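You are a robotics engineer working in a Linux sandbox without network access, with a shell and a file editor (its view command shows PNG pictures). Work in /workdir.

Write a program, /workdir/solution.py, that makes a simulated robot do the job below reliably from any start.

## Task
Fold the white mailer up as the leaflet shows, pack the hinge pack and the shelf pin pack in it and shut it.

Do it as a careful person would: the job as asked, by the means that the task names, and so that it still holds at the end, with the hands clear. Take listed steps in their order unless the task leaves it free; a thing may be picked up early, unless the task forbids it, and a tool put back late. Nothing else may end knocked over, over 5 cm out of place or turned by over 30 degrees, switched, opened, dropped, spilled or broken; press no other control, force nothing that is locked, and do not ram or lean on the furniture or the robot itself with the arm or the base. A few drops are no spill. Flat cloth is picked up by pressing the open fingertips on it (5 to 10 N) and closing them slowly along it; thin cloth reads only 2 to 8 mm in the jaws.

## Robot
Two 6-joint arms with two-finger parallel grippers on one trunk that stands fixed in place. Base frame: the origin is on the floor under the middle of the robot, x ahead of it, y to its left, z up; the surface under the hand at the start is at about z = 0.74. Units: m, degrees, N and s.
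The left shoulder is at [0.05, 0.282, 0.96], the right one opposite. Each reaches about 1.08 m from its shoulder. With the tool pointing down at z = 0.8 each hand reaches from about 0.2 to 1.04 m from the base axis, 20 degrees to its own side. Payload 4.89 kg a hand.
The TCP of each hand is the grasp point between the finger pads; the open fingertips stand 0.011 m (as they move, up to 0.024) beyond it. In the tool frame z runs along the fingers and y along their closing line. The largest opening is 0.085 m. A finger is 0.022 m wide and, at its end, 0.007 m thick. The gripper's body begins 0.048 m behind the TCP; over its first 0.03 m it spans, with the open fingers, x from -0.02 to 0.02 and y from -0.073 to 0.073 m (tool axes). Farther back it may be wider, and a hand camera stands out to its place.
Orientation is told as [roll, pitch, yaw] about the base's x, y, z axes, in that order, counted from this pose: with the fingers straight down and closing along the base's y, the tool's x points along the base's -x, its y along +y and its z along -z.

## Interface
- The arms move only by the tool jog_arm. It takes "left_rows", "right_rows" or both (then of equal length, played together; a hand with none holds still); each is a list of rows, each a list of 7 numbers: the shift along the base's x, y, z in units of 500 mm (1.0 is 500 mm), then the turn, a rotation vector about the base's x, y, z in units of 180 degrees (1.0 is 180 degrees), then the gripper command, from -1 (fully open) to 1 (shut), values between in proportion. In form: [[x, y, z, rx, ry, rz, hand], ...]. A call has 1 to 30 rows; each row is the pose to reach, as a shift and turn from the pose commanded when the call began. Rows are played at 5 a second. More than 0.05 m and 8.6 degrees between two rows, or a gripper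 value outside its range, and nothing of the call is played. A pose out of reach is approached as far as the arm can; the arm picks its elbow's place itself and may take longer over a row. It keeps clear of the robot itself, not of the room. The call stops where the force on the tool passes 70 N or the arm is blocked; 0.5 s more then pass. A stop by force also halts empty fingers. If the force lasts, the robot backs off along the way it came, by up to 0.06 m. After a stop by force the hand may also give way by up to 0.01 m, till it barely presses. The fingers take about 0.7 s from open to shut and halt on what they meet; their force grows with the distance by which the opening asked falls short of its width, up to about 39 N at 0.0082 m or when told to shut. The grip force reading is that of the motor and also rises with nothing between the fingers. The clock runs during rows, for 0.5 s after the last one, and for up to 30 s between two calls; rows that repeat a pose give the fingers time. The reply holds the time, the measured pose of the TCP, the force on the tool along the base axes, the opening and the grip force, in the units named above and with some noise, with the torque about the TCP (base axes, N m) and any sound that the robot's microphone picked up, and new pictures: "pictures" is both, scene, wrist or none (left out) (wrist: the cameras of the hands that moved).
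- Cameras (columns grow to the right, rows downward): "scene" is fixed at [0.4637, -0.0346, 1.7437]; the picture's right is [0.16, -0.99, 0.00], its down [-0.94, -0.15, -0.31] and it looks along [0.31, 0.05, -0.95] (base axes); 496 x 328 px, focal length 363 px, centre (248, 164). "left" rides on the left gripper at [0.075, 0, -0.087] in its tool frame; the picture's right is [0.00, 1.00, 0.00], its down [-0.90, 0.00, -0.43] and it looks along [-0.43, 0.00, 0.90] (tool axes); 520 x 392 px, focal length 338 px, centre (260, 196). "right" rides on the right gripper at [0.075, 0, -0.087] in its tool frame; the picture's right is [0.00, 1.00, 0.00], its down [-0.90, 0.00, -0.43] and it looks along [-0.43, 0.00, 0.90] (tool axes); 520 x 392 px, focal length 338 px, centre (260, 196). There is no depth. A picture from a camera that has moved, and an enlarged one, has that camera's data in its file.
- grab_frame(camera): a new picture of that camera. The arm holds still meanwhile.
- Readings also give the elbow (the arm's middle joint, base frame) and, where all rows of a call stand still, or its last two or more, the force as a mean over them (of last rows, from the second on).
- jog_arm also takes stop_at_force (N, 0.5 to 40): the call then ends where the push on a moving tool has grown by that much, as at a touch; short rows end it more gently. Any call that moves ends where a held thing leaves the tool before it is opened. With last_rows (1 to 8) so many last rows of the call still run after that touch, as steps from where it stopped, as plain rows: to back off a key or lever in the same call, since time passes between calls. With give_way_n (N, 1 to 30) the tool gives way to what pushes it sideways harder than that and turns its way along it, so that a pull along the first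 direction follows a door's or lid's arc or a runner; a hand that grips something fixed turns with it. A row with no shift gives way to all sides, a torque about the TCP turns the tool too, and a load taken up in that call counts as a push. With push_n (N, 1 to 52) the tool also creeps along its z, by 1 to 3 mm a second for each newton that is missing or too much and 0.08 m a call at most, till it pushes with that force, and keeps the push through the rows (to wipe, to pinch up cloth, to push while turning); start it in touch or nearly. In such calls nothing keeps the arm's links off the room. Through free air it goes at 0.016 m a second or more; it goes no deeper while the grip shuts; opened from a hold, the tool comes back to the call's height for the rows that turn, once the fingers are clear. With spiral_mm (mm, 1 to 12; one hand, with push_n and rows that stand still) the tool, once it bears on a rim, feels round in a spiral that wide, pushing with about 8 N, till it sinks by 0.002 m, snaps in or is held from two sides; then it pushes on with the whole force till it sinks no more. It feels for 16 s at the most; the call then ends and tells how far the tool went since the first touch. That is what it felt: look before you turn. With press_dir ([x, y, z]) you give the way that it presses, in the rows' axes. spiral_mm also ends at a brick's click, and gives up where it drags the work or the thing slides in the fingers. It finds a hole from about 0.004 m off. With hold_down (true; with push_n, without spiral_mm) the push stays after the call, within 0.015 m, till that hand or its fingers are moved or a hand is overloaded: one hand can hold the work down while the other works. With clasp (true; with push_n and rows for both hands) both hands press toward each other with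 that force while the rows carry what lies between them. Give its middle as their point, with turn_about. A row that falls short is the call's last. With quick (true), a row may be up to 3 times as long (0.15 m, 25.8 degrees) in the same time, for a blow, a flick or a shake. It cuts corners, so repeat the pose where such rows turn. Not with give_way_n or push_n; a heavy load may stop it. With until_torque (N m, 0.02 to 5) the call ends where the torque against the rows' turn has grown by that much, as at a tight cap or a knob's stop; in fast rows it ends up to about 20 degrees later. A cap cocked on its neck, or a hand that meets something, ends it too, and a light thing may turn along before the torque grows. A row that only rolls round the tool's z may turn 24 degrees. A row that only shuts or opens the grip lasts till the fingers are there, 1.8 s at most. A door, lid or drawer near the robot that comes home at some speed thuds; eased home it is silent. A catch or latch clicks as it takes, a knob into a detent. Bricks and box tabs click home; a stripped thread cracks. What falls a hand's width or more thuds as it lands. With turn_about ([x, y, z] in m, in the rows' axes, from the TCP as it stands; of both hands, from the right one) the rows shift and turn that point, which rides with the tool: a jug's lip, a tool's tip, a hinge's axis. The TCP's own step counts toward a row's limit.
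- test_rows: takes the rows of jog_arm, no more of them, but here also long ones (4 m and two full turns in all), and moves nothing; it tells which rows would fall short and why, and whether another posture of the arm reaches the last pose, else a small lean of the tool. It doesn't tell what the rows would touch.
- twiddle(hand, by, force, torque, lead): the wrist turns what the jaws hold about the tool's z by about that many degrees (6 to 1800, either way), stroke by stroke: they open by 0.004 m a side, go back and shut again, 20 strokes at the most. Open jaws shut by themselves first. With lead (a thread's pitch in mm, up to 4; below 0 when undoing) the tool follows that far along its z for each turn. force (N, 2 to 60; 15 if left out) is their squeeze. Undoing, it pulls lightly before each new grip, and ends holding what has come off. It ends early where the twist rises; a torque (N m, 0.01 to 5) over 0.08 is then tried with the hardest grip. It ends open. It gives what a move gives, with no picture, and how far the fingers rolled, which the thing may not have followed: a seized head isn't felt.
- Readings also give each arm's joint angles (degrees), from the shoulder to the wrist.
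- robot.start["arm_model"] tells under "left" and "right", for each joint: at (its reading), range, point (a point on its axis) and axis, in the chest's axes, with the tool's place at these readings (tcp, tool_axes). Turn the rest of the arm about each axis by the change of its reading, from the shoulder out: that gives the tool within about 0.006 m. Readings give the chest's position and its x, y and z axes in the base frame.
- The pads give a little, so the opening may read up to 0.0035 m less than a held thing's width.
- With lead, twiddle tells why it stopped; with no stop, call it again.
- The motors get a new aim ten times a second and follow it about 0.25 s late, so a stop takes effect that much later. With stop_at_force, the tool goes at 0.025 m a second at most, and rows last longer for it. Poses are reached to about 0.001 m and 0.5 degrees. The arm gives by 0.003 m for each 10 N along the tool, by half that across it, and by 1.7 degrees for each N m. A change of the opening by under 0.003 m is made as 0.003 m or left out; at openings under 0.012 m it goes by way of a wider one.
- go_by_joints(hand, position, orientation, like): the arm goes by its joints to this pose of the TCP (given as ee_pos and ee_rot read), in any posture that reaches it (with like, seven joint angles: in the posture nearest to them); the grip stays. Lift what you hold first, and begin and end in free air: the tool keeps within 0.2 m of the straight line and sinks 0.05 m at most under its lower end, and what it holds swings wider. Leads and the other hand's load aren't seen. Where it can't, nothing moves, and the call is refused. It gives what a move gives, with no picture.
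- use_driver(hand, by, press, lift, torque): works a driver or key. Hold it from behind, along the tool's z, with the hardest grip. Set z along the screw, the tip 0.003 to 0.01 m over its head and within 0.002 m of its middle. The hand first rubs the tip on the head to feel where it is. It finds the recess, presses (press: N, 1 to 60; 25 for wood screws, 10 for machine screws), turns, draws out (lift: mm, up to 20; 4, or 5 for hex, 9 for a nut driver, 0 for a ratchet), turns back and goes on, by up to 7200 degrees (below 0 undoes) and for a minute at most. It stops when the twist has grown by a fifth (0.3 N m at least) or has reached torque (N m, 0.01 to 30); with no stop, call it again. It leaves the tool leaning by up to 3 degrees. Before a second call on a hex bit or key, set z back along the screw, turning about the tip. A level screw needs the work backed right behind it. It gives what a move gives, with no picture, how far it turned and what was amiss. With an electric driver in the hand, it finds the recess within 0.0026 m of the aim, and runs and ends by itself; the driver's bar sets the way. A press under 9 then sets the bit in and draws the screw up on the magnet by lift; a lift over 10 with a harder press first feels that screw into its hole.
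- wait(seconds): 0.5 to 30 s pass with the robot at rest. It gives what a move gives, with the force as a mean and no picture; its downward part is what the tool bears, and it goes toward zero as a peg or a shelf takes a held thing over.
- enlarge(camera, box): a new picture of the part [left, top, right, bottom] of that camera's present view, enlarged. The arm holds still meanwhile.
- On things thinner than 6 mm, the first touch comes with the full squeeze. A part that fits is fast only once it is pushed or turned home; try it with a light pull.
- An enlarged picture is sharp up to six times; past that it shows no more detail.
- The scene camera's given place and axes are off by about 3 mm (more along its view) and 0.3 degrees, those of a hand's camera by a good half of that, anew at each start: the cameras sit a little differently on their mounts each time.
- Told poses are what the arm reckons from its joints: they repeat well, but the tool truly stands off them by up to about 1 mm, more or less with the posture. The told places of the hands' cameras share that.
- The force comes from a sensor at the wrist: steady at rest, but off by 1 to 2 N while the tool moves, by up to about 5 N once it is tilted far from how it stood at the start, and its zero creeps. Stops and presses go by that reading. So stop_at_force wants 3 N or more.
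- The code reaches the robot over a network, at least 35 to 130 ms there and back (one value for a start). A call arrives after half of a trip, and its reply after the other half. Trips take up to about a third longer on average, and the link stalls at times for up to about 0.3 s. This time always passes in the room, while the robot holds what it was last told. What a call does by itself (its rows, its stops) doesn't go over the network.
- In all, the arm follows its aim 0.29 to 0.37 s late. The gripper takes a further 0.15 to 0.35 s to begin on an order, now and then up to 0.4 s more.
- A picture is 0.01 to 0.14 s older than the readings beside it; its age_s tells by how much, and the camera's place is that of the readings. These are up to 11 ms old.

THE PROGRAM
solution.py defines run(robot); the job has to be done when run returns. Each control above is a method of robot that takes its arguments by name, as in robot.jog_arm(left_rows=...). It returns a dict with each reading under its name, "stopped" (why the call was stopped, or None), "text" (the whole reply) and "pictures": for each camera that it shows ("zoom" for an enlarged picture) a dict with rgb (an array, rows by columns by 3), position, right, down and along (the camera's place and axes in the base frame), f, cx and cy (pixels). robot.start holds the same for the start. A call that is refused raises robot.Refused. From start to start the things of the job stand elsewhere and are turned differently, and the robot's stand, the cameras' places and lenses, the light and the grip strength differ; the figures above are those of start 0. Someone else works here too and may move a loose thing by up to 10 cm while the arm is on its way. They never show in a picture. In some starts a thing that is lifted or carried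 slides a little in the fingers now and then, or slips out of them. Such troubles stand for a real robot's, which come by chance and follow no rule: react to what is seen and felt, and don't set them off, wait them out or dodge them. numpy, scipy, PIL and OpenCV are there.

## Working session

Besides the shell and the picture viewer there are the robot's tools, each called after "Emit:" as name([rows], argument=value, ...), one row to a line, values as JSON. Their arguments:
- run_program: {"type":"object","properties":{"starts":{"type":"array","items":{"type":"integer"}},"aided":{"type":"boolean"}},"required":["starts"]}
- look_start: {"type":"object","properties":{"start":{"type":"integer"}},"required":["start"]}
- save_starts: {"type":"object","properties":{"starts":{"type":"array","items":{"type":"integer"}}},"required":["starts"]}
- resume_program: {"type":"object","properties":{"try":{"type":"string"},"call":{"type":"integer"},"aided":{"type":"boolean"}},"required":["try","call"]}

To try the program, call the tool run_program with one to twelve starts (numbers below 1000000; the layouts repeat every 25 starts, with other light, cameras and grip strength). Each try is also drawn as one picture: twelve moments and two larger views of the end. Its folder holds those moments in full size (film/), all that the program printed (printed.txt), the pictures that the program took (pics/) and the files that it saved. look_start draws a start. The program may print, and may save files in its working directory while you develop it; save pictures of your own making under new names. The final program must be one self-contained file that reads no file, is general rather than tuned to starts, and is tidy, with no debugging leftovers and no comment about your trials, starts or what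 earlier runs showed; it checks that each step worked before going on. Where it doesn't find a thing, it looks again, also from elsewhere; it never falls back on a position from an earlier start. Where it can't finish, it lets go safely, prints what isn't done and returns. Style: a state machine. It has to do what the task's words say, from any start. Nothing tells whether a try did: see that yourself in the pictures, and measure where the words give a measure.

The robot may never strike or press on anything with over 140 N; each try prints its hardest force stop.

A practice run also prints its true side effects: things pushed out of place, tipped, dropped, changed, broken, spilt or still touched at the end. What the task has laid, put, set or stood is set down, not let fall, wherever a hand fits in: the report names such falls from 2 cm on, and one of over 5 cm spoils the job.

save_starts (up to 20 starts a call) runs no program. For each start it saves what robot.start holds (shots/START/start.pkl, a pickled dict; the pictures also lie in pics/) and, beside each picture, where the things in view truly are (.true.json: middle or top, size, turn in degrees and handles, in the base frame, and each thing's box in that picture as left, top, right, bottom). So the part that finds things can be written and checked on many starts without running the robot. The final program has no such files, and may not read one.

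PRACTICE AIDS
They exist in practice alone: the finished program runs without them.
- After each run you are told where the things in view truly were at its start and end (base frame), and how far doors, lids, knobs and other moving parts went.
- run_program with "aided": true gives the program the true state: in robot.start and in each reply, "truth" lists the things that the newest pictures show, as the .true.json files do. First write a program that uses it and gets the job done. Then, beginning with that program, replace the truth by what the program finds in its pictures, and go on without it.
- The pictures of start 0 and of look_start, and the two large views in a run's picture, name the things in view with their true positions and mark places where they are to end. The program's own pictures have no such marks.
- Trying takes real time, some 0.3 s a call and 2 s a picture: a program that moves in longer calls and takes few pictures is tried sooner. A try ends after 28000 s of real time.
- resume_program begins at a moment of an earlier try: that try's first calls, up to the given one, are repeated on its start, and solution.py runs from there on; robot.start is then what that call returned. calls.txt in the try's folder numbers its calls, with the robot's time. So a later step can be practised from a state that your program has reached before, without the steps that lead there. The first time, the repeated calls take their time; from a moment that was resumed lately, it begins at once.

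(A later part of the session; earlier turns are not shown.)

```bash
cd /workdir && cat src/b_vision.py
```

```text
# ---------------------------------------------------------------- seeing

class View:
    """A picture with its camera's place; the pixels that show a gripper are marked as hidden."""

    def __init__(self, camera, picture, grippers=(), table_colour=None):
        self.camera = camera
        self.rgb = picture['rgb'].astype(np.float32)
        self.told_eye = 1000 * V(*picture['position'])
        self.told_axes = V(picture['right'], picture['down'], picture['along'])
        self.f, self.centre = picture['f'], V(picture['cx'], picture['cy']) - 0.5
        self.remount(np.zeros(6))
        self.hidden = np.zeros(self.rgb.shape[:2], np.float32)
        for corners in grippers:
            if ((corners - self.eye) @ self.axes[2]).max() > 25:
                cv2.fillConvexPoly(self.hidden, cv2.convexHull(self.project(corners).astype(np.int32)), 1)
        self.table_colour = self.measure_table_colour() if table_colour is None else table_colour
        red, _, blue = self.table_colour
        # Nil on the table, in its shadows and on the card's brown cut edges; positive on white card.
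        self.pale = cv2.GaussianBlur(self.rgb[..., 2] - blue / red * self.rgb[..., 0], (0, 0), 0.7)
        smooth = cv2.GaussianBlur(self.rgb, (0, 0), 1.0)
        self.white = np.clip(self.pale / (smooth[..., 0] + 25) * 9 - 0.6, 0, 1) * (smooth[..., 0] > 0.45 * red)
        self.white = self.white.astype(np.float32)
        self.full_step = max(12.0, 0.33 * (1 - blue / red) * red)

    def remount(self, error):
        """Corrects the camera's place by a shift (mm) and a turn (degrees) in its own axes."""
        self.eye = self.told_eye + error[:3] @ self.told_axes
        self.axes = Rotation.from_rotvec(np.radians(error[3:])).as_matrix() @ self.told_axes

    def project(self, points):
        d = (points - self.eye) @ self.axes.T
        return self.centre + self.f * d[..., :2] / np.maximum(d[..., 2:], 10)

    def rays(self, pixels):
        return np.concatenate([(pixels - self.centre) / self.f, np.ones_like(pixels[..., :1])], -1) @ self.axes

    def on_plane(self, pixels, z):
        rays = self.rays(pixels)
        return self.eye + rays * (z - self.eye[2]) / np.minimum(rays[..., 2:], -1e-3)

    def sample(self, image, pixels, outside=0.0):
        grid = pixels.astype(np.float32).reshape(-1, pixels.shape[-2], 2)
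        values = cv2.remap(image, grid, None, cv2.INTER_LINEAR, borderValue=(outside,) * 3)
        return values.reshape(pixels.shape[:-1] + image.shape[2:])

    def shows(self, pixels):
        return self.sample(self.hidden, pixels, 1.0) < 0.1

    def from_above(self, xs, ys, z):
        """The pixels under a grid of places on a level plane."""
        x, y = np.meshgrid(xs, ys, indexing='ij')
        return self.project(np.stack([x, y, np.full(x.shape, z)], -1))

    def measure_table_colour(self):
        """The colour of the warm-toned part of the surface in front of the robot."""
        pixels = self.from_above(np.arange(700, 1000, 6), np.arange(-420, 420, 6), TABLE_Z)
        colours = self.sample(self.rgb, pixels)[self.shows(pixels)] + 1
        if len(colours) < 200:
            colours = self.rgb.reshape(-1, 3) + 1
        colours = colours[colours[:, 0] > 0.4 * np.median(colours[:, 0])]
        warmth = np.log(colours[:, 0] / colours[:, 2])
        return np.median(colours[warmth > np.percentile(warmth, 85) - 0.15], 0)


class Rim:
    """The borders of the mailer's white faces that a view must show as a step from pale to not pale."""

    def __init__(self, view, mailer):
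        self.view = view
        axes, shifts = mailer.placed()
        eyes = np.einsum('kji,kj->ki', axes, view.eye - shifts)
        self.panel, self.normal = RIM_PANEL, RIM_NORMAL
        self.flat = np.c_[RIM_PLACE, CARD * (eyes[RIM_PANEL, 2] > CARD / 2)]
        pixels, across = self.project(mailer)
        gaze = eyes[RIM_PANEL] - self.flat
        distance = np.linalg.norm(gaze, axis=1)
        facing, on_cut = abs(gaze[:, 2]) / distance, (gaze * RIM_NORMAL).sum(1) / distance
        unhidden = self.depth(pixels, axes, eyes) > distance - 1
        free_behind = np.all([np.isinf(self.depth(pixels + k * across, axes, eyes)) for k in (3, 6)], 0)
        cut_shows = RIM_CUT & (on_cut * CARD * view.f / distance > 1.2)
        keep = (unhidden & (facing > 0.17) & (free_behind | cut_shows)
                & view.shows(pixels - 4 * across) & view.shows(pixels + 4 * across))
        self.panel, self.normal, self.flat = RIM_PANEL[keep], RIM_NORMAL[keep], self.flat[keep]
        self.outline = free_behind[keep]

    def depth(self, pixels, axes, eyes):
        """How far the nearest panel is along each pixel's ray."""
        rays = self.view.rays(pixels)
        rays /= np.linalg.norm(rays, axis=1, keepdims=True)
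        nearest = np.full(len(rays), np.inf)
        for panel, panel_axes, eye in zip(PANELS.values(), axes, eyes):
            local = rays @ panel_axes
            t = (CARD / 2 - eye[2]) / (local[:, 2] + 1e-9)
            hit = (t > 0) & inside(eye[:2] + local[:, :2] * t[:, None], panel[3])
            nearest[hit] = np.minimum(nearest[hit], t[hit])
        return nearest

    def points(self, placed, offset=0.0):
        axes, shifts = placed
        return np.einsum('kij,kj->ki', axes[self.panel], self.flat + offset) + shifts[self.panel]

    def project(self, mailer):
        """Each border point's pixel, and the direction in the picture that leads off its face."""
        placed = mailer.placed()
        pixels, along, out = (self.view.project(self.points(placed, offset))
                              for offset in (0.0, np.cross(self.normal, (0, 0, 1)), self.normal))
        across = (along - pixels)[:, ::-1] * (1, -1)
        across *= np.sign((across * (out - pixels)).sum(1, keepdims=True))
        return pixels, across / (np.linalg.norm(across, axis=1, keepdims=True) + 1e-9)

    def match(self, mailer, reach):
        """The step next to each border point, within reach pixels: its pixel, direction and strength (0 to 1)."""
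        pixels, across = self.project(mailer)
        if not len(pixels):
            return pixels, across, np.zeros(0)
        offsets = np.arange(-reach - 2, reach + 2.1, 0.5)
        lines = pixels[:, None] + offsets[:, None] * across[:, None]
        aside = across[:, None, ::-1] * (1, -1)
        profile = np.mean([self.view.sample(self.view.pale, lines + k * aside) for k in (-2, -1, 0, 1, 2)], 0)
        step = (profile[:, :-6] - profile[:, 6:]) / self.view.full_step * self.view.shows(lines[:, 3:-3])
        before, here, after, offsets = step[:, :-2], step[:, 1:-1], step[:, 2:], offsets[4:-4]
        peaks = np.where((here >= before) & (here > after), np.clip(here, 0, 1), 0)
        best = np.arange(len(step)), np.argmax(peaks * (1 - 0.5 * abs(offsets) / reach), 1)
        bend = np.minimum(before[best] - 2 * here[best] + after[best], -1e-6)
        shift = offsets[best[1]] + 0.5 * np.clip((before[best] - after[best]) / (2 * bend), -1, 1)
        return pixels + shift[:, None] * across, across, np.clip(peaks[best] * 2 - 0.3, 0, 1)


def agreement(views, mailer, reach=2):
    """How many border points should show, and how many do."""
    strengths = np.concatenate([Rim(view, mailer).match(mailer, reach)[2] for view in views])
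    return len(strengths), strengths.sum()


def fit_mailer(views, mailer, spreads, reaches=(12, 8, 4, 2), mounts=None):
    """Fits the numbers named in spreads, each held near its given value by its spread.

    With mounts (camera -> error), the errors of the cameras' places are fitted as well.
    """
    names, cameras = list(spreads), list(mounts or ())
    given = V(*map(mailer.get, names), *[0] * 6 * len(cameras))
    spread = V(*spreads.values(), *[1.5, 1.5, 2.5, 0.2, 0.2, 0.2] * len(cameras))

    def apply(values):
        for camera, error in zip(cameras, values[len(names):].reshape(-1, 6)):
            mounts[camera] = error
        for view in views:
            if view.camera in cameras:
                view.remount(mounts[view.camera])
        return mailer.changed(dict(zip(names, values)))

    def misses(values):
        placed = apply(values).placed()
        return np.concatenate([((rim.view.project(rim.points(placed)) - found) * across).sum(1)
                               for rim, (found, across, _) in zip(rims, matches)])

    values = given.copy()
    for reach in np.repeat(reaches, 2):
        now = apply(values)
        rims = [Rim(view, now) for view in views]
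        matches = [rim.match(now, reach) for rim in rims]
        strength = np.concatenate([match[2] for match in matches])
        first = misses(values)
        slopes = np.array([misses(values + step) - first for step in 0.01 * np.eye(len(values))]).T / 0.01
        change = np.zeros(len(values))
        for scale in reach * V(1, 0.6, 0.4, 0.3, 0.3):
            weight = 0.5 * strength / (1 + ((first + slopes @ change) / scale) ** 2) ** 2
            change = np.linalg.solve(slopes.T * weight @ slopes + np.diag(spread ** -2),
                                     (given - values) / spread ** 2 - slopes.T @ (weight * first))
        values += change
    return apply(values)


def search_mailer(views, mailer, span, yaw_span, step, count=4):
    """The places within span of the given one where the outline best parts white from not white."""
    shifts = np.stack(np.meshgrid(*[np.arange(-span, span + 1, step)] * 2, [0]), -1).reshape(-1, 3)
    yaws = np.arange(-yaw_span, yaw_span + 1, step / 2)
    scores = np.zeros((len(yaws), len(shifts)))
    for view in views:
        rim = Rim(view, mailer)
        for sign in (-1, 1) if rim.outline.any() else ():
            points = rim.points(mailer.placed(), sign * step * rim.normal)[rim.outline][::2] - mailer.origin()
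            white = np.where(view.hidden > 0, 0.5, view.white).astype(np.float32)
            for i, yaw in enumerate(yaws):
                pixels = view.project(mailer.origin() + shifts[:, None] + points @ RZ(yaw).T)
                scores[i] -= sign * view.sample(white, pixels, 0.5).sum(1)
    found = []
    for _ in range(count):
        i, j = np.unravel_index(np.argmax(scores), scores.shape)
        found.append(mailer.changed({'x': mailer.x + shifts[j, 0], 'y': mailer.y + shifts[j, 1],
                                     'yaw': wrap(mailer.yaw + yaws[i])}))
        scores[np.ix_(abs(wrap(yaws - yaws[i])) < 1.2 * step,
                      np.linalg.norm(shifts - shifts[j], axis=1) < 2.2 * step)] = -np.inf
    return found


def surplus(views, mailer, reach=2):
    """By how much the border points that show outweigh those that are missing."""
    expected, seen = agreement(views, mailer, reach)
    return seen - 0.6 * expected


def straight_steps(view, pixels, width):
    """For each row of a grid of pixels, how strong a change of colour runs along all of it."""
    tone = np.log(view.sample(view.rgb, pixels) + 6)
    tone = np.dstack([tone[..., 1], 2 * (tone[..., 1] - tone[..., 0]), tone[..., 1] - tone[..., 2]])
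    known = view.shows(pixels) & (view.sample(view.white, pixels) < 0.9)
    steps = np.zeros(len(pixels))
    for row in range(width, len(pixels) - width):
        usable = known[row - width:row + width + 1].all(0)
        if usable.sum() > 0.2 * len(usable):
            change = tone[row + 1:row + width + 1, usable].mean(0) - tone[row - width:row, usable].mean(0)
            steps[row] = np.linalg.norm(np.median(change, 0))
    return steps


def find_table_edge(view, z, nearest=420, farthest=800):
    """The x of the table top's near edge, or None."""
    xs = np.arange(nearest, farthest, 1.0)
    steps = straight_steps(view, view.from_above(xs, np.arange(-480, 480, 4.0), z), 8)
    row = np.argmax(steps)
    near = slice(max(row - 4, 0), row + 5)
    return np.average(xs[near], weights=steps[near] ** 4) if steps[row] > 0.12 else None


def find_table_end(view, z, edge, s):
    """How far the table top is seen to reach to the side s."""
    ys = np.arange(300, 700, 3.0)
    pixels = view.from_above(np.arange(edge + 20, edge + 300, 4.0), -s * ys, z).swapaxes(0, 1)
    ends = (straight_steps(view, pixels, 3) > 0.12) | (view.shows(pixels).mean(1) < 0.2)
    return ys[np.argmax(ends)] if ends.any() else ys[-1]


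class Pack:
    """A pack lying on a level surface; size is its length, width and height as it lies."""

    def __init__(self, name, size, x, y, yaw, z):
        self.name, self.size, self.yaw = name, size, yaw
        self.foot = V(x, y, z)

    def corners(self):
        unit = V(*[(a, b, c) for a in (-0.5, 0.5) for b in (-0.5, 0.5) for c in (0, 1)])
        return self.foot + unit * self.size @ RZ(self.yaw).T


def find_spots(view, z, wanted, count=6):
    """The wanted places on the table that look most like a small thing lying there."""
    xs, ys = np.arange(400, 1200, 4.0), np.arange(-700, 700, 4.0)
    pixels = view.from_above(xs, ys, z + 12)
    tone = np.log((view.sample(view.rgb, pixels) + 10) / (view.table_colour + 10))
    tone = np.uint8(np.clip(128 + 60 * np.dstack([tone[..., 1], 2 * (tone[..., 0] - tone[..., 2])]), 0, 255))
    around = np.dstack([cv2.medianBlur(np.ascontiguousarray(tone[..., k]), 41) for k in (0, 1)])
    contrast = np.minimum(np.linalg.norm(tone.astype(float) - around, axis=2), 30) * view.shows(pixels)
    x, y = np.meshgrid(xs, ys, indexing='ij')
    score = (cv2.GaussianBlur(contrast, (0, 0), 3) - cv2.GaussianBlur(contrast, (0, 0), 12)) * wanted(x, y)
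    spots = []
    for _ in range(count):
        best = np.unravel_index(np.argmax(score), score.shape)
        spots.append(V(x[best], y[best], z + 12))
        score[np.hypot(x - x[best], y - y[best]) < 55] = -np.inf
    return spots


def pack_colour(view, name):
    """How much of the pack's colour each pixel has (1 is just enough): orange for hinges, teal for shelf pins."""
    red, green, blue = np.log((cv2.GaussianBlur(view.rgb, (0, 0), 0.6) + 12) / (view.table_colour + 12)).transpose(2, 0, 1)
    if name == 'hinge pack':
        amount = (2 * red - green - blue) / 0.27 * (red > -1.2)
    else:
        amount = (green - red) / 0.36 * (blue - green < 0.5) * (green > -1.3)
    return amount * (view.hidden == 0)


def pack_patches(view, name, scale):
    """The pixels of each patch of the pack's colour, with the white label that it frames; scale is pixels to the mm."""
    amount = pack_colour(view, name)
    gap = 2 * int(3 * scale) + 3
    count, patches = cv2.connectedComponents(cv2.dilate(np.uint8(amount > 1), np.ones((gap, gap), np.uint8)))
    _, labels, sizes, _ = cv2.connectedComponentsWithStats(np.uint8((view.white > 0.7) & (view.hidden == 0)))
    small = np.flatnonzero(sizes[:, cv2.CC_STAT_AREA] < 3000 * scale ** 2)
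    for number in np.flatnonzero(np.bincount(patches[amount > 1.5], minlength=count) > 60 * scale ** 2):
        patch = patches == number
        framed = np.isin(labels, np.intersect1d(labels[patch], small))
        yield np.argwhere(patch & (amount > 1) | framed)[:, ::-1].astype(float)


def find_pack(view, name, z, wanted):
    """The pack, if its outline fits round a patch of its colour at a wanted place; else None."""
    size = PACKS[name]
    scale = view.f / np.linalg.norm(view.on_plane(view.centre * (1, 0.7), z) - view.eye)
    directions = V(*[cos_sin(angle) for angle in range(0, 360, 10)]).T
    best, least_miss = None, 4.0
    for pixels in pack_patches(view, name, scale):
        x, y, _ = view.on_plane((pixels.min(0) + pixels.max(0)) / 2, z + size[2] / 2)
        if not wanted(x, y):
            continue
        extent = np.sort(pixels @ directions, 0)[-2] + 0.5
        for lying, doubt in ((size, 0), (size[[0, 2, 1]], 1)):
            def misses(place):
                return ((view.project(Pack(name, lying, *place, z).corners()) @ directions).max(0) - extent) / scale

            for yaw in (0, 60, 120):
                fit = least_squares(misses, (x, y, yaw), loss='soft_l1', max_nfev=25)
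                miss = np.mean(abs(fit.fun)) + doubt
                if miss < least_miss:
                    best, least_miss = Pack(name, lying, *fit.x, z), miss
    return best


def area_in_box(view, name, mailer):
    """How many square mm of the pack's colour show through the mouth of the open box."""
    mouth = np.stack(np.meshgrid(np.arange(-84, 85, 2), np.arange(-44, 45, 2), [LID_CREASE[2]]), -1).reshape(-1, 3)
    tone = np.log(view.sample(view.rgb, view.project(mailer.origin() + mouth @ RZ(mailer.yaw).T)) + 12)
    red, green, blue = (tone - np.median(tone, 0)).T
    return 4 * np.sum(red - blue > 0.55 if name == 'hinge pack' else green - red > 0.22)


def recognise(views, mailer, doubtful, fixed):
    """The mailer as the views show it, or None. Doubtful creases may be at any angle; fixed ones are as given."""
    place = {'x': 15, 'y': 15, 'yaw': 5}
    folds = {name: 4 for name in mailer.angles if name not in fixed}

    def refine(guess, unknown=doubtful):
        guess = fit_mailer(views, guess, place, (12, 6))
        for name in unknown:
            angles = range(-90 if name.endswith('ear') else -20, 101 if guess.get(name) > 10 else 16, 5)
            trials = [guess.changed({name: angle}) for angle in (guess.get(name), *angles)]
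            scores = V(*[surplus(views, trial, 3) for trial in trials])
            scores[0] += 4
            guess = trials[np.argmax(scores)]
        return fit_mailer(views, guess, {**place, **folds}, (6, 3, 2))

    def share(guess):
        expected, seen = agreement(views, guess)
        return seen / max(expected, 70)

    found = [refine(mailer)]
    if doubtful:
        found.append(refine(mailer.changed({name: SPRINGS_BACK_TO * mailer.get(name) for name in doubtful})))
    if max(map(share, found)) < 0.9:
        found += map(refine, search_mailer(views, mailer, 40, 12, 8, 2))
    if max(map(share, found)) < 0.75:
        found += map(refine, search_mailer(views, mailer, 120, 40, 10))
    merit = partial(surplus, views)
    best = max(found, key=merit)
    if share(best) < 0.88:
        best = max(best, refine(best, folds), key=merit)
    return best if share(best) > 0.7 else None
```

```bash
cd /workdir && cat src/c_arms.py src/d_folds.py
```

```text
# ---------------------------------------------------------------- moving

class Failed(Exception):
    """A step did not come out as it should."""


class OutOfReach(Failed):
    """A hand did not get to its place."""


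class GivenUp(Exception):
    """The job cannot be finished."""


TOOL_AT_ZERO = np.diag([-1.0, 1.0, -1.0])
DOWN = RZ(90) @ TOOL_AT_ZERO    # fingers down, closing along u, camera towards the robot
CAMERA_PLACE = V(75, 0, -111)   # in the tool's axes, from the shut fingertips
WIDE = 85


def to(tip=None, axes=None, opening=None, speed=None):
    """A waypoint; what is left out stays as it is."""
    return tip, axes, opening, speed


STILL = [to()]


def tip_length(opening):
    """How far the fingertips stand beyond the TCP."""
    return 24 - 53.8 * (0.9962 - np.sqrt(1 - (opening / 114.3 - 0.087) ** 2))


def leaning(tilt, towards, roll=0):
    """The hand with its wrist tilted towards a direction (0 is +u, 90 is +v)."""
    return RZ(towards + 90) @ RX(tilt) @ RZ(roll - towards - 90) @ DOWN


def bulk(axes, direction=V(0, 0, 1)):
    """How far the corners of the shut fingertips stand out from their middle in a direction."""
    return 11 * abs(direction @ axes[:, 0]) + 6.5 * abs(direction @ axes[:, 1])


def pushing(point, normal, axes, outward=None, overlap=0):
    """The shut fingertips against a panel's back at a point, to push it along its normal.

    Where the fingers lie across the panel's border, outward leads to it and overlap is its distance.
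    """
    shank = -axes[:, 2]
    across_border = overlap * max(0, normal @ shank) / max(shank @ outward, 0.3) if overlap else 0
    return to(point - normal * (bulk(axes, normal) + across_border + CARD / 2), axes, 0)


def looking(eye, target, roll=0):
    """The pose that puts the camera at eye, with the target in the part of its picture that the fingers leave free."""
    gaze = (V(*target) - eye) / np.linalg.norm(V(*target) - eye)
    x = np.cross(RZ(roll) @ DOWN[:, 1], gaze)
    x /= np.linalg.norm(x)
    axes = np.column_stack([x, np.cross(gaze, x), gaze]) @ RY(13.5)
    return to(eye - axes @ CAMERA_PLACE, axes, 0)


def gripper_shape(opening, whole):
    """Convex parts round the fingers (or the whole gripper), in the tool's axes from the fingertips."""
    def slab(half_width, outline):
        return V(*[(x, y, -back) for x in (-half_width, half_width) for y, back in outline])

    h = opening / 2
    finger = [(h - 2, -2), (h + 9, -2), (h + 16, 38), (h - 2, 42)]
    links = [(h, 40), (h + 16, 37), (h + 34, 48), (66 + h / 4, 85), (40, 110), (0, 100)]
    parts = [slab(width, [(s * y, back) for y, back in outline])
             for s in SIDES for width, outline in ((13.5, finger), (18, links))]
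    if whole:
        parts += [slab(48, [(-48, 90), (48, 90), (-60, 330), (60, 330)]),
                  slab(32, [(-26, 90), (26, 90), (-26, 145), (26, 145)]) + (70, 0, 0)]
    return parts


class Arms:
    """Both arms, moved along waypoints in a work frame. A hand is -1 (left) or 1 (right)."""

    def __init__(self, robot):
        self.robot, self.reply = robot, robot.start
        self.origin, self.axes = V(0, 0, TABLE_Z), RZ(-90)
        self.aim = {s: (*self.measured(s), self.opening(s)) for s in SIDES}
        self.clicks = 0

    def call(self, control, **arguments):
        try:
            reply = getattr(self.robot, control)(**arguments)
        except self.robot.Refused as refusal:
            raise Failed(f'the robot refused a call: {refusal}')
        if 'left_ee_pos' in reply:
            self.reply = reply
        self.clicks += 'click' in str(reply.get('heard'))
        return reply

    def work_at(self, origin, yaw):
        self.origin, self.axes = V(*origin), RZ(yaw)

    def measured(self, s):
        turned = Rotation.from_euler('xyz', self.reply[SIDES[s] + '_ee_rot'], degrees=True).as_matrix()
        return 1000 * V(*self.reply[SIDES[s] + '_ee_pos']), turned @ TOOL_AT_ZERO

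    def opening(self, s):
        return 1000 * self.reply[SIDES[s] + '_gripper_width']

    def local(self, tcp, axes, opening):
        return (tcp + axes[:, 2] * tip_length(opening) - self.origin) @ self.axes, self.axes.T @ axes, opening

    def tip(self, s):
        """Where the fingertips are."""
        return self.local(*self.measured(s), self.opening(s))[0]

    def pose(self, s):
        """The pose that the hand was last told."""
        return self.local(*self.aim[s])

    def follow(self, s):
        """Takes the pose that the hand has as the one it was told."""
        self.aim[s] = (*self.measured(s), self.aim[s][2])

    def grippers(self, camera):
        """The grippers' parts as that camera may see them, in the base frame."""
        parts = []
        for s, side in SIDES.items():
            tcp, axes = self.measured(s)
            tip = tcp + axes[:, 2] * tip_length(self.opening(s))
            parts += [tip + part @ axes.T for part in gripper_shape(self.opening(s), side != camera)]
        return parts

    def path(self, s, waypoints, speed, turn_rate=40):
        """The poses of the TCP in the base frame, five to a second."""
        poses, now = [], self.pose(s)
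        for *goal, own_speed in waypoints:
            tip, axes, opening = now
            now = [old if new is None else new for old, new in zip(now, goal)]
            shift, swing = V(*now[0]) - tip, Rotation.from_matrix(now[1] @ axes.T).as_rotvec()
            seconds = max((np.linalg.norm(shift) + 24 * np.linalg.norm(swing)) / (own_speed or speed),
                          np.degrees(np.linalg.norm(swing)) / turn_rate, abs(now[2] - opening) / 125)
            count = max(1, int(np.ceil(5 * seconds - 1e-6)))
            for t in np.arange(1, count + 1) / count:
                turned = self.axes @ Rotation.from_rotvec(swing * t).as_matrix() @ axes
                width = opening + (now[2] - opening) * t
                poses.append((self.origin + self.axes @ (tip + shift * t) - turned[:, 2] * tip_length(width),
                              turned, width))
            now[0] = V(*now[0])
        return poses

    def rows(self, s, poses):
        tcp, axes, _ = self.aim[s]
        return [[*map(float, (place - tcp) / 500),
                 *map(float, Rotation.from_matrix(turned @ axes.T).as_rotvec() / np.pi),
                 float(np.clip(1 - 2 * opening / WIDE, -1, 1))] for place, turned, opening in poses]

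    def move_both(self, ways, speed=220, **options):
        """Takes each hand through its waypoints. True if a touch that was asked for ended the move."""
        paths = {s: self.path(s, way, speed) for s, way in ways.items()}
        length = max(map(len, paths.values()))
        paths = {s: path + path[-1:] * (length - len(path)) for s, path in paths.items()}
        done = 0
        while done < length:
            end = min(length, done + 30)
            while end > done + 1 and any(Rotation.from_matrix(pose[1] @ self.aim[s][1].T).magnitude() > 2.9
                                         for s in paths for pose in paths[s][done:end]):
                end -= 1
            rows = {SIDES[s] + '_rows': self.rows(s, paths[s][done:end]) for s in paths}
            stopped = self.call('jog_arm', **rows, **options)['stopped']
            slid_off = bool(stopped) and 'left the tool' in stopped
            if slid_off:
                row = re.search(r'row (\d+)', stopped)
                end = min(end, done + max(1, int(row.group(1)))) if row else end
            short = [s for s in paths if np.linalg.norm(self.measured(s)[0] - paths[s][end - 1][0]) > 22]
            for s in paths:
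                self.aim[s] = paths[s][end - 1]
                if stopped or short or 'push_n' in options:
                    self.follow(s)
            if short and not stopped and 'push_n' not in options:
                raise OutOfReach('a hand did not get to its place')
            if stopped and not slid_off:
                if 'stop_at_force' in options:
                    return True
                raise Failed(f'a move was stopped: {stopped}')
            done = min(end, length - 1) if slid_off and end > done + 1 else end
        return False

    def move(self, s, waypoints, speed=220, **options):
        return self.move_both({s: waypoints}, speed, **options)

    def reaches(self, s, waypoints):
        reply = self.call('test_rows', **{SIDES[s] + '_rows': self.rows(s, self.path(s, waypoints, 5000, 5000))})
        return 'fall short' not in reply['text']

    def wait(self, seconds):
        self.call('wait', seconds=seconds)

    def hold_down(self, s, u, v, axes):
        """Presses the card on the table, and keeps pressing while the other hand works."""
        self.move(s, [to((u, v, CARD + bulk(axes) + 3), axes, 0)], 120)
        self.move(s, STILL * 5, push_n=22, hold_down=True, press_dir=[0, 0, -1])
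        if abs(self.tip(s)[2] - bulk(axes) - CARD) > 6:
            raise Failed('the mailer is not under the hand')

    def lift_off(self, s, shift):
        self.move(s, [to(self.pose(s)[0] + shift)] + STILL * 2, 200)
        self.follow(s)


# ---------------------------------------------------------------- the folds, in the mailer's frame
# Card springs back by two fifths of a fold, so each crease is bent well past its right angle and held there.

def behind_lid(angle, slant):
    """The right hand behind the lid, while that is still in line with the back wall."""
    axes = leaning(np.interp(angle, [25, 60, 120], [56, 45, 30]), np.interp(angle, [25, 70], [slant, 0]), 12)
    c, s = cos_sin(angle)
    radius, u = np.interp(angle, [115, 145], [175, 140]), np.interp(angle, [115, 145], [70, 45])
    return pushing(V(u, HALF_DEPTH + radius * c, CARD / 2 + radius * s), V(0, -s, c), axes, V(1, 0, 0), 19)


def fold_back_wall(arms, angle):
    """Pressing on the overhanging front rocks the lid up, so that a finger can get under it."""
    slant = np.interp(arms.origin[0], [700, 770], [0, -10])
    holding, rocking = leaning(65, -97, -7), leaning(35, -125)
    if angle < 12:
        axes = behind_lid(14, slant)[1]
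        low, on_card = bulk(axes) + 3, CARD + bulk(rocking)
        arms.move_both({-1: [to((-25, -92, 60), rocking, 0), to((-25, -92, on_card + 3))],
                        1: [to((150, 60, 170), axes, 0), to((110, 228, 80)), to((110, 228, low))]})
        arms.move(-1, [to((-25, -92, on_card - 8))] + STILL, 20)
        arms.move(1, [to((70, 228, low))], 200)
        arms.move(-1, [to((-25, -92, on_card + 6), speed=60), to((-15, -70, 40)), to((0, -24, 40), holding)])
    else:
        tip, axes, *_ = behind_lid(angle - 10, slant)
        arms.move_both({-1: [to((0, -24, 40), holding, 0)],
                        1: [to((200, tip[1], 220), axes, 0), to((170, *tip[1:])), to(tip)]})
    arms.hold_down(-1, 0, -24, holding)
    arms.move(1, [behind_lid(a, slant) for a in (20, 30, 45, 60, 75, 90, 105, 120, 130, 140, 146) if a > angle], 150)
    arms.wait(6)
    back = [behind_lid(a, slant) for a in (130, 115, 100, 85, 72)]
    arms.move(1, back + [to(back[-1][0] + (70, 0, 20))], 200)
    arms.lift_off(-1, (0, 0, 15))


def behind_front_wall(angle, first_tilt):
    axes = leaning(np.interp(angle, [30, 60, 110], [first_tilt, 38, 24]),
                   np.interp(angle, [30, 60, 110], [-135, -145, -180]))
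    c, s = cos_sin(angle)
    up_the_wall = V(0, -c, s)
    point = V(-26, -HALF_DEPTH, CARD / 2) + up_the_wall * np.interp(angle, [60, 120, 160], [38, 42, 32])
    return pushing(point, V(0, s, c), axes, up_the_wall, 10)


def fold_front_wall(arms, angle):
    """The front wall overhangs the table, so the left hand lifts it from below; near the trunk it leans less."""
    tilt = np.interp(arms.origin[0], [575, 615], [42, 48])
    holding = RY(28) @ DOWN
    start = max(0, angle - 12)
    tip, axes, *_ = behind_front_wall(start, tilt)
    tip = tip - (0, 0, 4)
    arms.move_both({-1: [to((-45, -130, 70), axes, 0)], 1: [to((70, 5, 150), holding, 0), to((40, 15, 60))]})
    arms.hold_down(1, 30, 20, holding)
    arms.move(-1, [to((tip[0] - 8, -130, tip[2])), to(tip, speed=100)], 150)
    way = [a for a in (0, 15, 30, 45, 60, 75, 90, 105, 120, *range(127, 163, 5)) if a >= start]
    arms.move(-1, [behind_front_wall(a, tilt) for a in way], 70)
    arms.wait(6)
    back = [behind_front_wall(a, tilt) for a in (145, 130, 115, 100, 85, 70)]
    arms.move(-1, back + [to(back[-1][0] + (0, -5, 35))], 100)
    arms.lift_off(1, (10, 0, 20))


def take_front_wall(arms, s, angle, height, place):
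    """Hand s holds the front wall upright and slides the mailer to a place. The other hand gets ready."""
    top, there = (-HALF_DEPTH - radius * cos_sin(angle)[0] for radius in (45, height))
    axes, ready = leaning(20, 90 - 90 * s, 90 * s), to((-170 * s, -20, 150), RY(-45 * s) @ DOWN, 0)
    arms.move_both({s: [to((60 * s, top, 110), axes, 32), to((45 * s, top, 70))], -s: [ready]})
    if arms.move(s, [to((30 * s, there, height))], stop_at_force=15):
        raise Failed('the fingers did not get astride the front wall')
    holding = V(30 * s, -HALF_DEPTH, height)
    arms.move(s, [to(opening=0)] + STILL * 2 + [to(holding)] + STILL, 100)
    if not 1.5 < arms.opening(s) < 5.5:
        raise Failed('the front wall is not between the fingers')
    arms.work_at(place.origin(), place.yaw)
    arms.move_both({s: [to(holding, axes), to(holding - (0, 0, 1.5))] + STILL, -s: [ready]}, 100)


def leave_front_wall(arms, s):
    tip = arms.pose(s)[0]
    arms.move(s, [to(tip + (0, 0, 1.5)), to(opening=30), to(), to(tip + (20 * s, 0, 55)),
                  to(tip + (80 * s, 0, 85), opening=0)], 200)


def behind_ear(s, end, angle, wall_lean):
    """end is -1 for the front ear, 1 for the back one; its wall leans outward by wall_lean."""
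    wall = RX(-end * wall_lean)
    c, sn = cos_sin(angle)
    point = V(s * EAR_CREASE, end * HALF_DEPTH, CARD / 2) + wall @ V(34 * s * c, -34 * end * sn, 16)
    return pushing(point, wall @ V(-s * sn, -end * c, 0), RY(s * np.interp(angle, [-80, -45], [10, 45])) @ DOWN)


def fold_ear(arms, s, end, ear, wall_lean):
    """The finger comes from the side, wide enough to pass the end of an ear that is bent back."""
    start = min(ear, 0) - 12
    tip, axes, *_ = behind_ear(s, end, start, wall_lean)
    lane = tip - (0, end * min(ear, 0) / 2, 0)
    arms.move(s, [to((185 * s, 0, 90), RY(45 * s) @ DOWN, 0), to((185 * s, 10 * end, 30)), to((185 * s, *lane[1:])),
                  to(lane, axes), to(tip)], 200)
    arms.move(s, [behind_ear(s, end, angle, wall_lean) for angle in range(-90, 166, 15) if angle > start], 100)
    arms.wait(2)
    back = [behind_ear(s, end, angle, wall_lean) for angle in (145, 125, 105, 85)]
    arms.move(s, back + [to(back[-1][0] + (40 * s, 0, 5)), to((185 * s, 0, 60))], 120)


def on_back_ear(s, wall):
    leaned = RX(wall - 90)
    return to(V(0, HALF_DEPTH, CARD / 2) + leaned @ V(s * EAR_CREASE, -30, 18), leaned @ RX(22) @ DOWN)


def pinch(arms, s, what):
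    arms.move(s, [to(opening=0)] + STILL * 3)
    if not 1.5 < arms.opening(s) < 5.5:
        raise Failed(f'{what} is not between the fingers')


def draw_back_wall_up(arms, s, wall):
    """Hand s holds the back wall upright by its ear: a side wall's top fits only between upright walls."""
    tip, axes, *_ = on_back_ear(s, wall)
    arms.move(s, [to((130 * s, -20, 110), axes, 26), to(tip + (0, -12, 50)), to(tip, speed=80)] + STILL, 200)
    pinch(arms, s, 'the back ear')
    arms.move(s, [on_back_ear(s, angle) for angle in np.linspace(wall, 89.5, 4)] + STILL, 12)


def take_ears(arms, s):
    """Hand s grips both ears of its side, which keeps the front and back wall as they stand."""
    u = EAR_CREASE * s
    arms.move(s, [to((140 * s, -30, 100), RX(30) @ DOWN, 26), to((u, -25, 80)), to((u, 9, 12), speed=80)] + STILL, 200)
    pinch(arms, s, 'the pair of ears')


ASTRIDE = RX(48) @ DOWN     # astride a side wall, leaning clear of the lid


def behind_outer_wall(s, angle):
    c, sn = cos_sin(angle)
    outward = V(s * c, 0, sn)
    return pushing(V(s * HALF_WIDTH, -5, CARD / 2) + 92 * outward, V(-s * sn, 0, c),
                   RY(s * np.interp(angle, [20, 100], [48, 25])) @ DOWN, outward, 19)


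def behind_inner_wall(s, angle):
    c, sn = cos_sin(angle)
    point = V(s * (HALF_WIDTH - 4 * angle / 90 - 39 * sn), angle / 4 - 5, 54.4 + 39 * c)
    axes = RY(s * np.interp(angle, [10, 70], [25, 0])) @ RX(np.interp(angle, [10, 80], [0, 48])) @ DOWN
    return pushing(point, V(-s * c, 0, -sn), axes)


def jaws(s, inner, outer, z, speed=None):
    """Astride side s, with the pads at these distances from the mailer's middle."""
    return to((s * (inner + outer) / 2, np.interp(z, [30, 60], [26, 15]), z), ASTRIDE, outer - inner, speed)


def raise_side(arms, s):
    """The other hand rocks the mailer so that hand s gets under its side, which it lifts and bends over the ears."""
    arms.follow(-s)
    tip, axes, _ = arms.pose(-s)
    pivot, rock = V(-100 * s, 0, 0), RY(-11 * s)
    arms.move_both({-s: [to(pivot + rock @ (tip + (0, 0, 2) - pivot), rock @ axes)],
                    s: [to((200 * s, -5, 110), RY(48 * s) @ DOWN, 0), to((240 * s, -5, 60)), to((240 * s, -5, 14))]}, 200)
    arms.move(s, [to((188 * s, -5, 14))], 200)
    arms.move_both({-s: [to(tip, axes)], s: [behind_outer_wall(s, 25)]}, 60)
    arms.move(s, [behind_outer_wall(s, angle) for angle in (40, 55, 70, 85, 100)], 100)
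    arms.move(s, [behind_inner_wall(s, angle) for angle in (20, 35, 50, 65, 80)], 60)
    inner, _, z = arms.pose(s)[0] * (s, 1, 1)
    arms.move(s, [jaws(s, inner, inner + 52, z)] + STILL, 14)
    arms.move(s, [jaws(s, inner, inner + 52, 47)], 40)


def catch_side(arms, s):
    """Gets astride a side that has sprung back: the lower finger sets it upright, the higher one comes down inside."""
    arms.move(s, [to((150 * s, -5, 110), RY(30 * s) @ ASTRIDE, 70), to((122 * s, 18, 75))])
    arms.move(s, [to((118 * s, 20, 55)), to((76 * s, 20, 55)), jaws(s, 57, 109, 47)], 40)


def lock_side(arms, s):
    """Squeezes the inner wall against the outer one and pushes it down until its tab clicks into the slot."""
    u = EAR_CREASE * s
    for _ in range(3):
        clicks = arms.clicks
        arms.move(s, [jaws(s, 60, 103, 33), jaws(s, 64, 102, 22)] + STILL, 25)
        if arms.opening(s) > 44:
            break
        arms.move(s, [jaws(s, 84, 101, 24, 15), to((u, 26, 26), opening=5, speed=10)] + STILL * 3)
        if arms.opening(s) < 11:
            arms.move(s, [to((u, 26, -4))] + STILL * 6 + [to((u, 26, 4))], 20)
        # As the fingers open, the palm presses the wall's top flat.
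        arms.move(s, [to(opening=20)] + STILL * 5)
        arms.move(s, [to((u, 26, 25), opening=26)], 40)
        if arms.clicks > clicks:
            return
    arms.move(s, [jaws(s, 57, 125, 40), jaws(s, 57, 125, 110)], 35)
    raise Failed(f'the {SIDES[s]} tab did not click home')


def take_side_wall(arms, s):
    arms.move(s, [to((EAR_CREASE * s, 15, 25)), to(opening=0)] + STILL * 3, 100)
    if not 6 < arms.opening(s) < 12:
        raise Failed(f'the {SIDES[s]} wall is not between the fingers')


def leave_side(arms, s):
    arms.follow(s)
    tip = arms.pose(s)[0]
    arms.move(s, [to(opening=26), to(), to(tip + (0, -30, 60)), to(tip + (60 * s, -30, 95), opening=0)], 200)


def behind_wing(s, angle, lid):
    """The lid gives way to the push, and the finger follows it."""
    c, sn = cos_sin(angle)
    leaned = RX(lid + 10 * c * np.clip(angle / 20, 0, 1))
    point = LID_CREASE + leaned @ V(s * (WING_CREASE + 33 * c), -33 * sn, 52)
    return pushing(point, leaned @ V(-s * sn, -c, 0), RY(50 * s) @ RX(np.interp(angle, [90, 165], [0, 12])) @ DOWN)


def fold_wing(arms, s, lid):
    tip, axes, *_ = behind_wing(s, -15, lid)
    arms.move(s, [to((175 * s, 0, 115), axes, 0), to((175 * s, *tip[1:])), to(tip)], 200)
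    arms.move(s, [behind_wing(s, angle, lid) for angle in range(0, 166, 15)], 100)
    arms.wait(5)
    back = [behind_wing(s, angle, lid) for angle in (145, 125, 105, 85)]
    arms.move(s, back + [to(back[-1][0] + (50 * s, 0, 5))], 100)


def on_tuck_flap(lid, flap):
    turned = RX(lid + flap)
    return to(LID_CREASE + RX(lid) @ V(-40, 0, LID_DEPTH) + turned @ V(0, 0, 24), turned @ RY(-22) @ RZ(-90) @ DOWN)


def fold_tuck_flap(arms, lid, flap):
    """The left hand grips the flap and turns it; the lid is leaned back meanwhile to leave the hand room."""
    tip, axes, *_ = on_tuck_flap(lid, flap)
    arms.move(-1, [to((-150, 0, 230), axes, 40), to(tip - 55 * axes[:, 2]), to(tip, speed=100)], 200)
    pinch(arms, -1, 'the tuck flap')
    way = (0, 15), (0, 30), (-3, 45), (-8, 60), (-15, 75), (-22, 90), (-30, 105), (-38, 118)
    arms.move(-1, [on_tuck_flap(*angles) for angles in way if angles[1] > flap], 100)
    arms.wait(4)
    way = (-25, 100), (-10, 85), (5, 72), (12, 66), (5, 66)
    arms.move(-1, [on_tuck_flap(*angles) for angles in way] + [to(opening=30), to()], 100)
    tip, axes, _ = arms.pose(-1)
    arms.move(-1, [to(tip - 45 * axes[:, 2])], 200)


def over_tuck_crease(lid, flap, down_the_flap=30, tilt=0):
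    """The open fingers astride the tuck flap's crease: one tip on the flap, the other on the lid."""
    closing, flap_back, lid_back = (RX(angle)[:, 1] for angle in (tilt, lid + flap, lid))
    front = LID_CREASE + RX(lid) @ V(0, 0, LID_DEPTH) + RX(lid + flap) @ V(0, CARD / 2, down_the_flap)
    front[2] += max(0, 6.5 * flap_back @ closing) / max(flap_back[2], 0.3)
    opening = min(46, ((LID_CREASE - front) @ lid_back + CARD / 2) / (closing @ lid_back))
    return to(front + closing * opening / 2, RX(tilt) @ RZ(-90) @ DOWN, opening)


def on_lid(lid, from_crease=20, opening=40):
    """The rear one of the open fingers on the lid."""
    return to(LID_CREASE + RX(lid) @ V(0, CARD / 2, LID_DEPTH - from_crease) - (0, opening / 2, 0),
              RZ(-90) @ DOWN, opening)


def shut_lid(arms, lid):
    """The left hand brings the lid down and steers the flap inside the front wall; the right one backs the box."""
    backing = RZ(23) @ RY(55) @ RZ(179) @ DOWN
    round_the_side = [to((190, -20, 150), RY(20) @ DOWN, 0), to((190, 60, 110), RY(30) @ RZ(-90) @ DOWN),
                      to((160, 86, 80), backing), to((30, 80, 30))]
    arms.move(1, round_the_side + [to((30, HALF_DEPTH + bulk(backing, V(0, 1, 0)), 30), speed=60)])
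    way = [step for step in ((-10, 55), (0, 65), (10, 72), (20, 75), (30, 75), (40, 75)) if step[0] > lid - 22]
    way = [over_tuck_crease(*step, tilt=np.interp(step[0], [-10, 20], [10, 0])) for step in way + [(50, 76)]]
    arms.move(-1, [to((-30, -20, 235), way[0][1], 46), to(way[0][0] + (0, 0, 25))], 200)
    arms.move(-1, way + STILL, 60)
    # The flap is bent well inward, so that its end passes clear behind the front wall.
    for way in (((50, 92, 29, 8), (50, 113, 28, 16), (54, 124, 27, 22)),
                ((60, 126, 26, 27), (67, 123, 25, 28), (73, 110, 23, 26))):
        arms.move(-1, [over_tuck_crease(*step) for step in way] + STILL, 25)
    arms.move(-1, [on_lid(75, 25)] + [on_lid(angle) for angle in (80, 86, 90, 93)] + STILL * 5, 25)
    arms.move(-1, [to(arms.pose(-1)[0] + (0, 0, 25), speed=25), to((-60, -60, 200))])
    arms.move(1, round_the_side[::-1])
```

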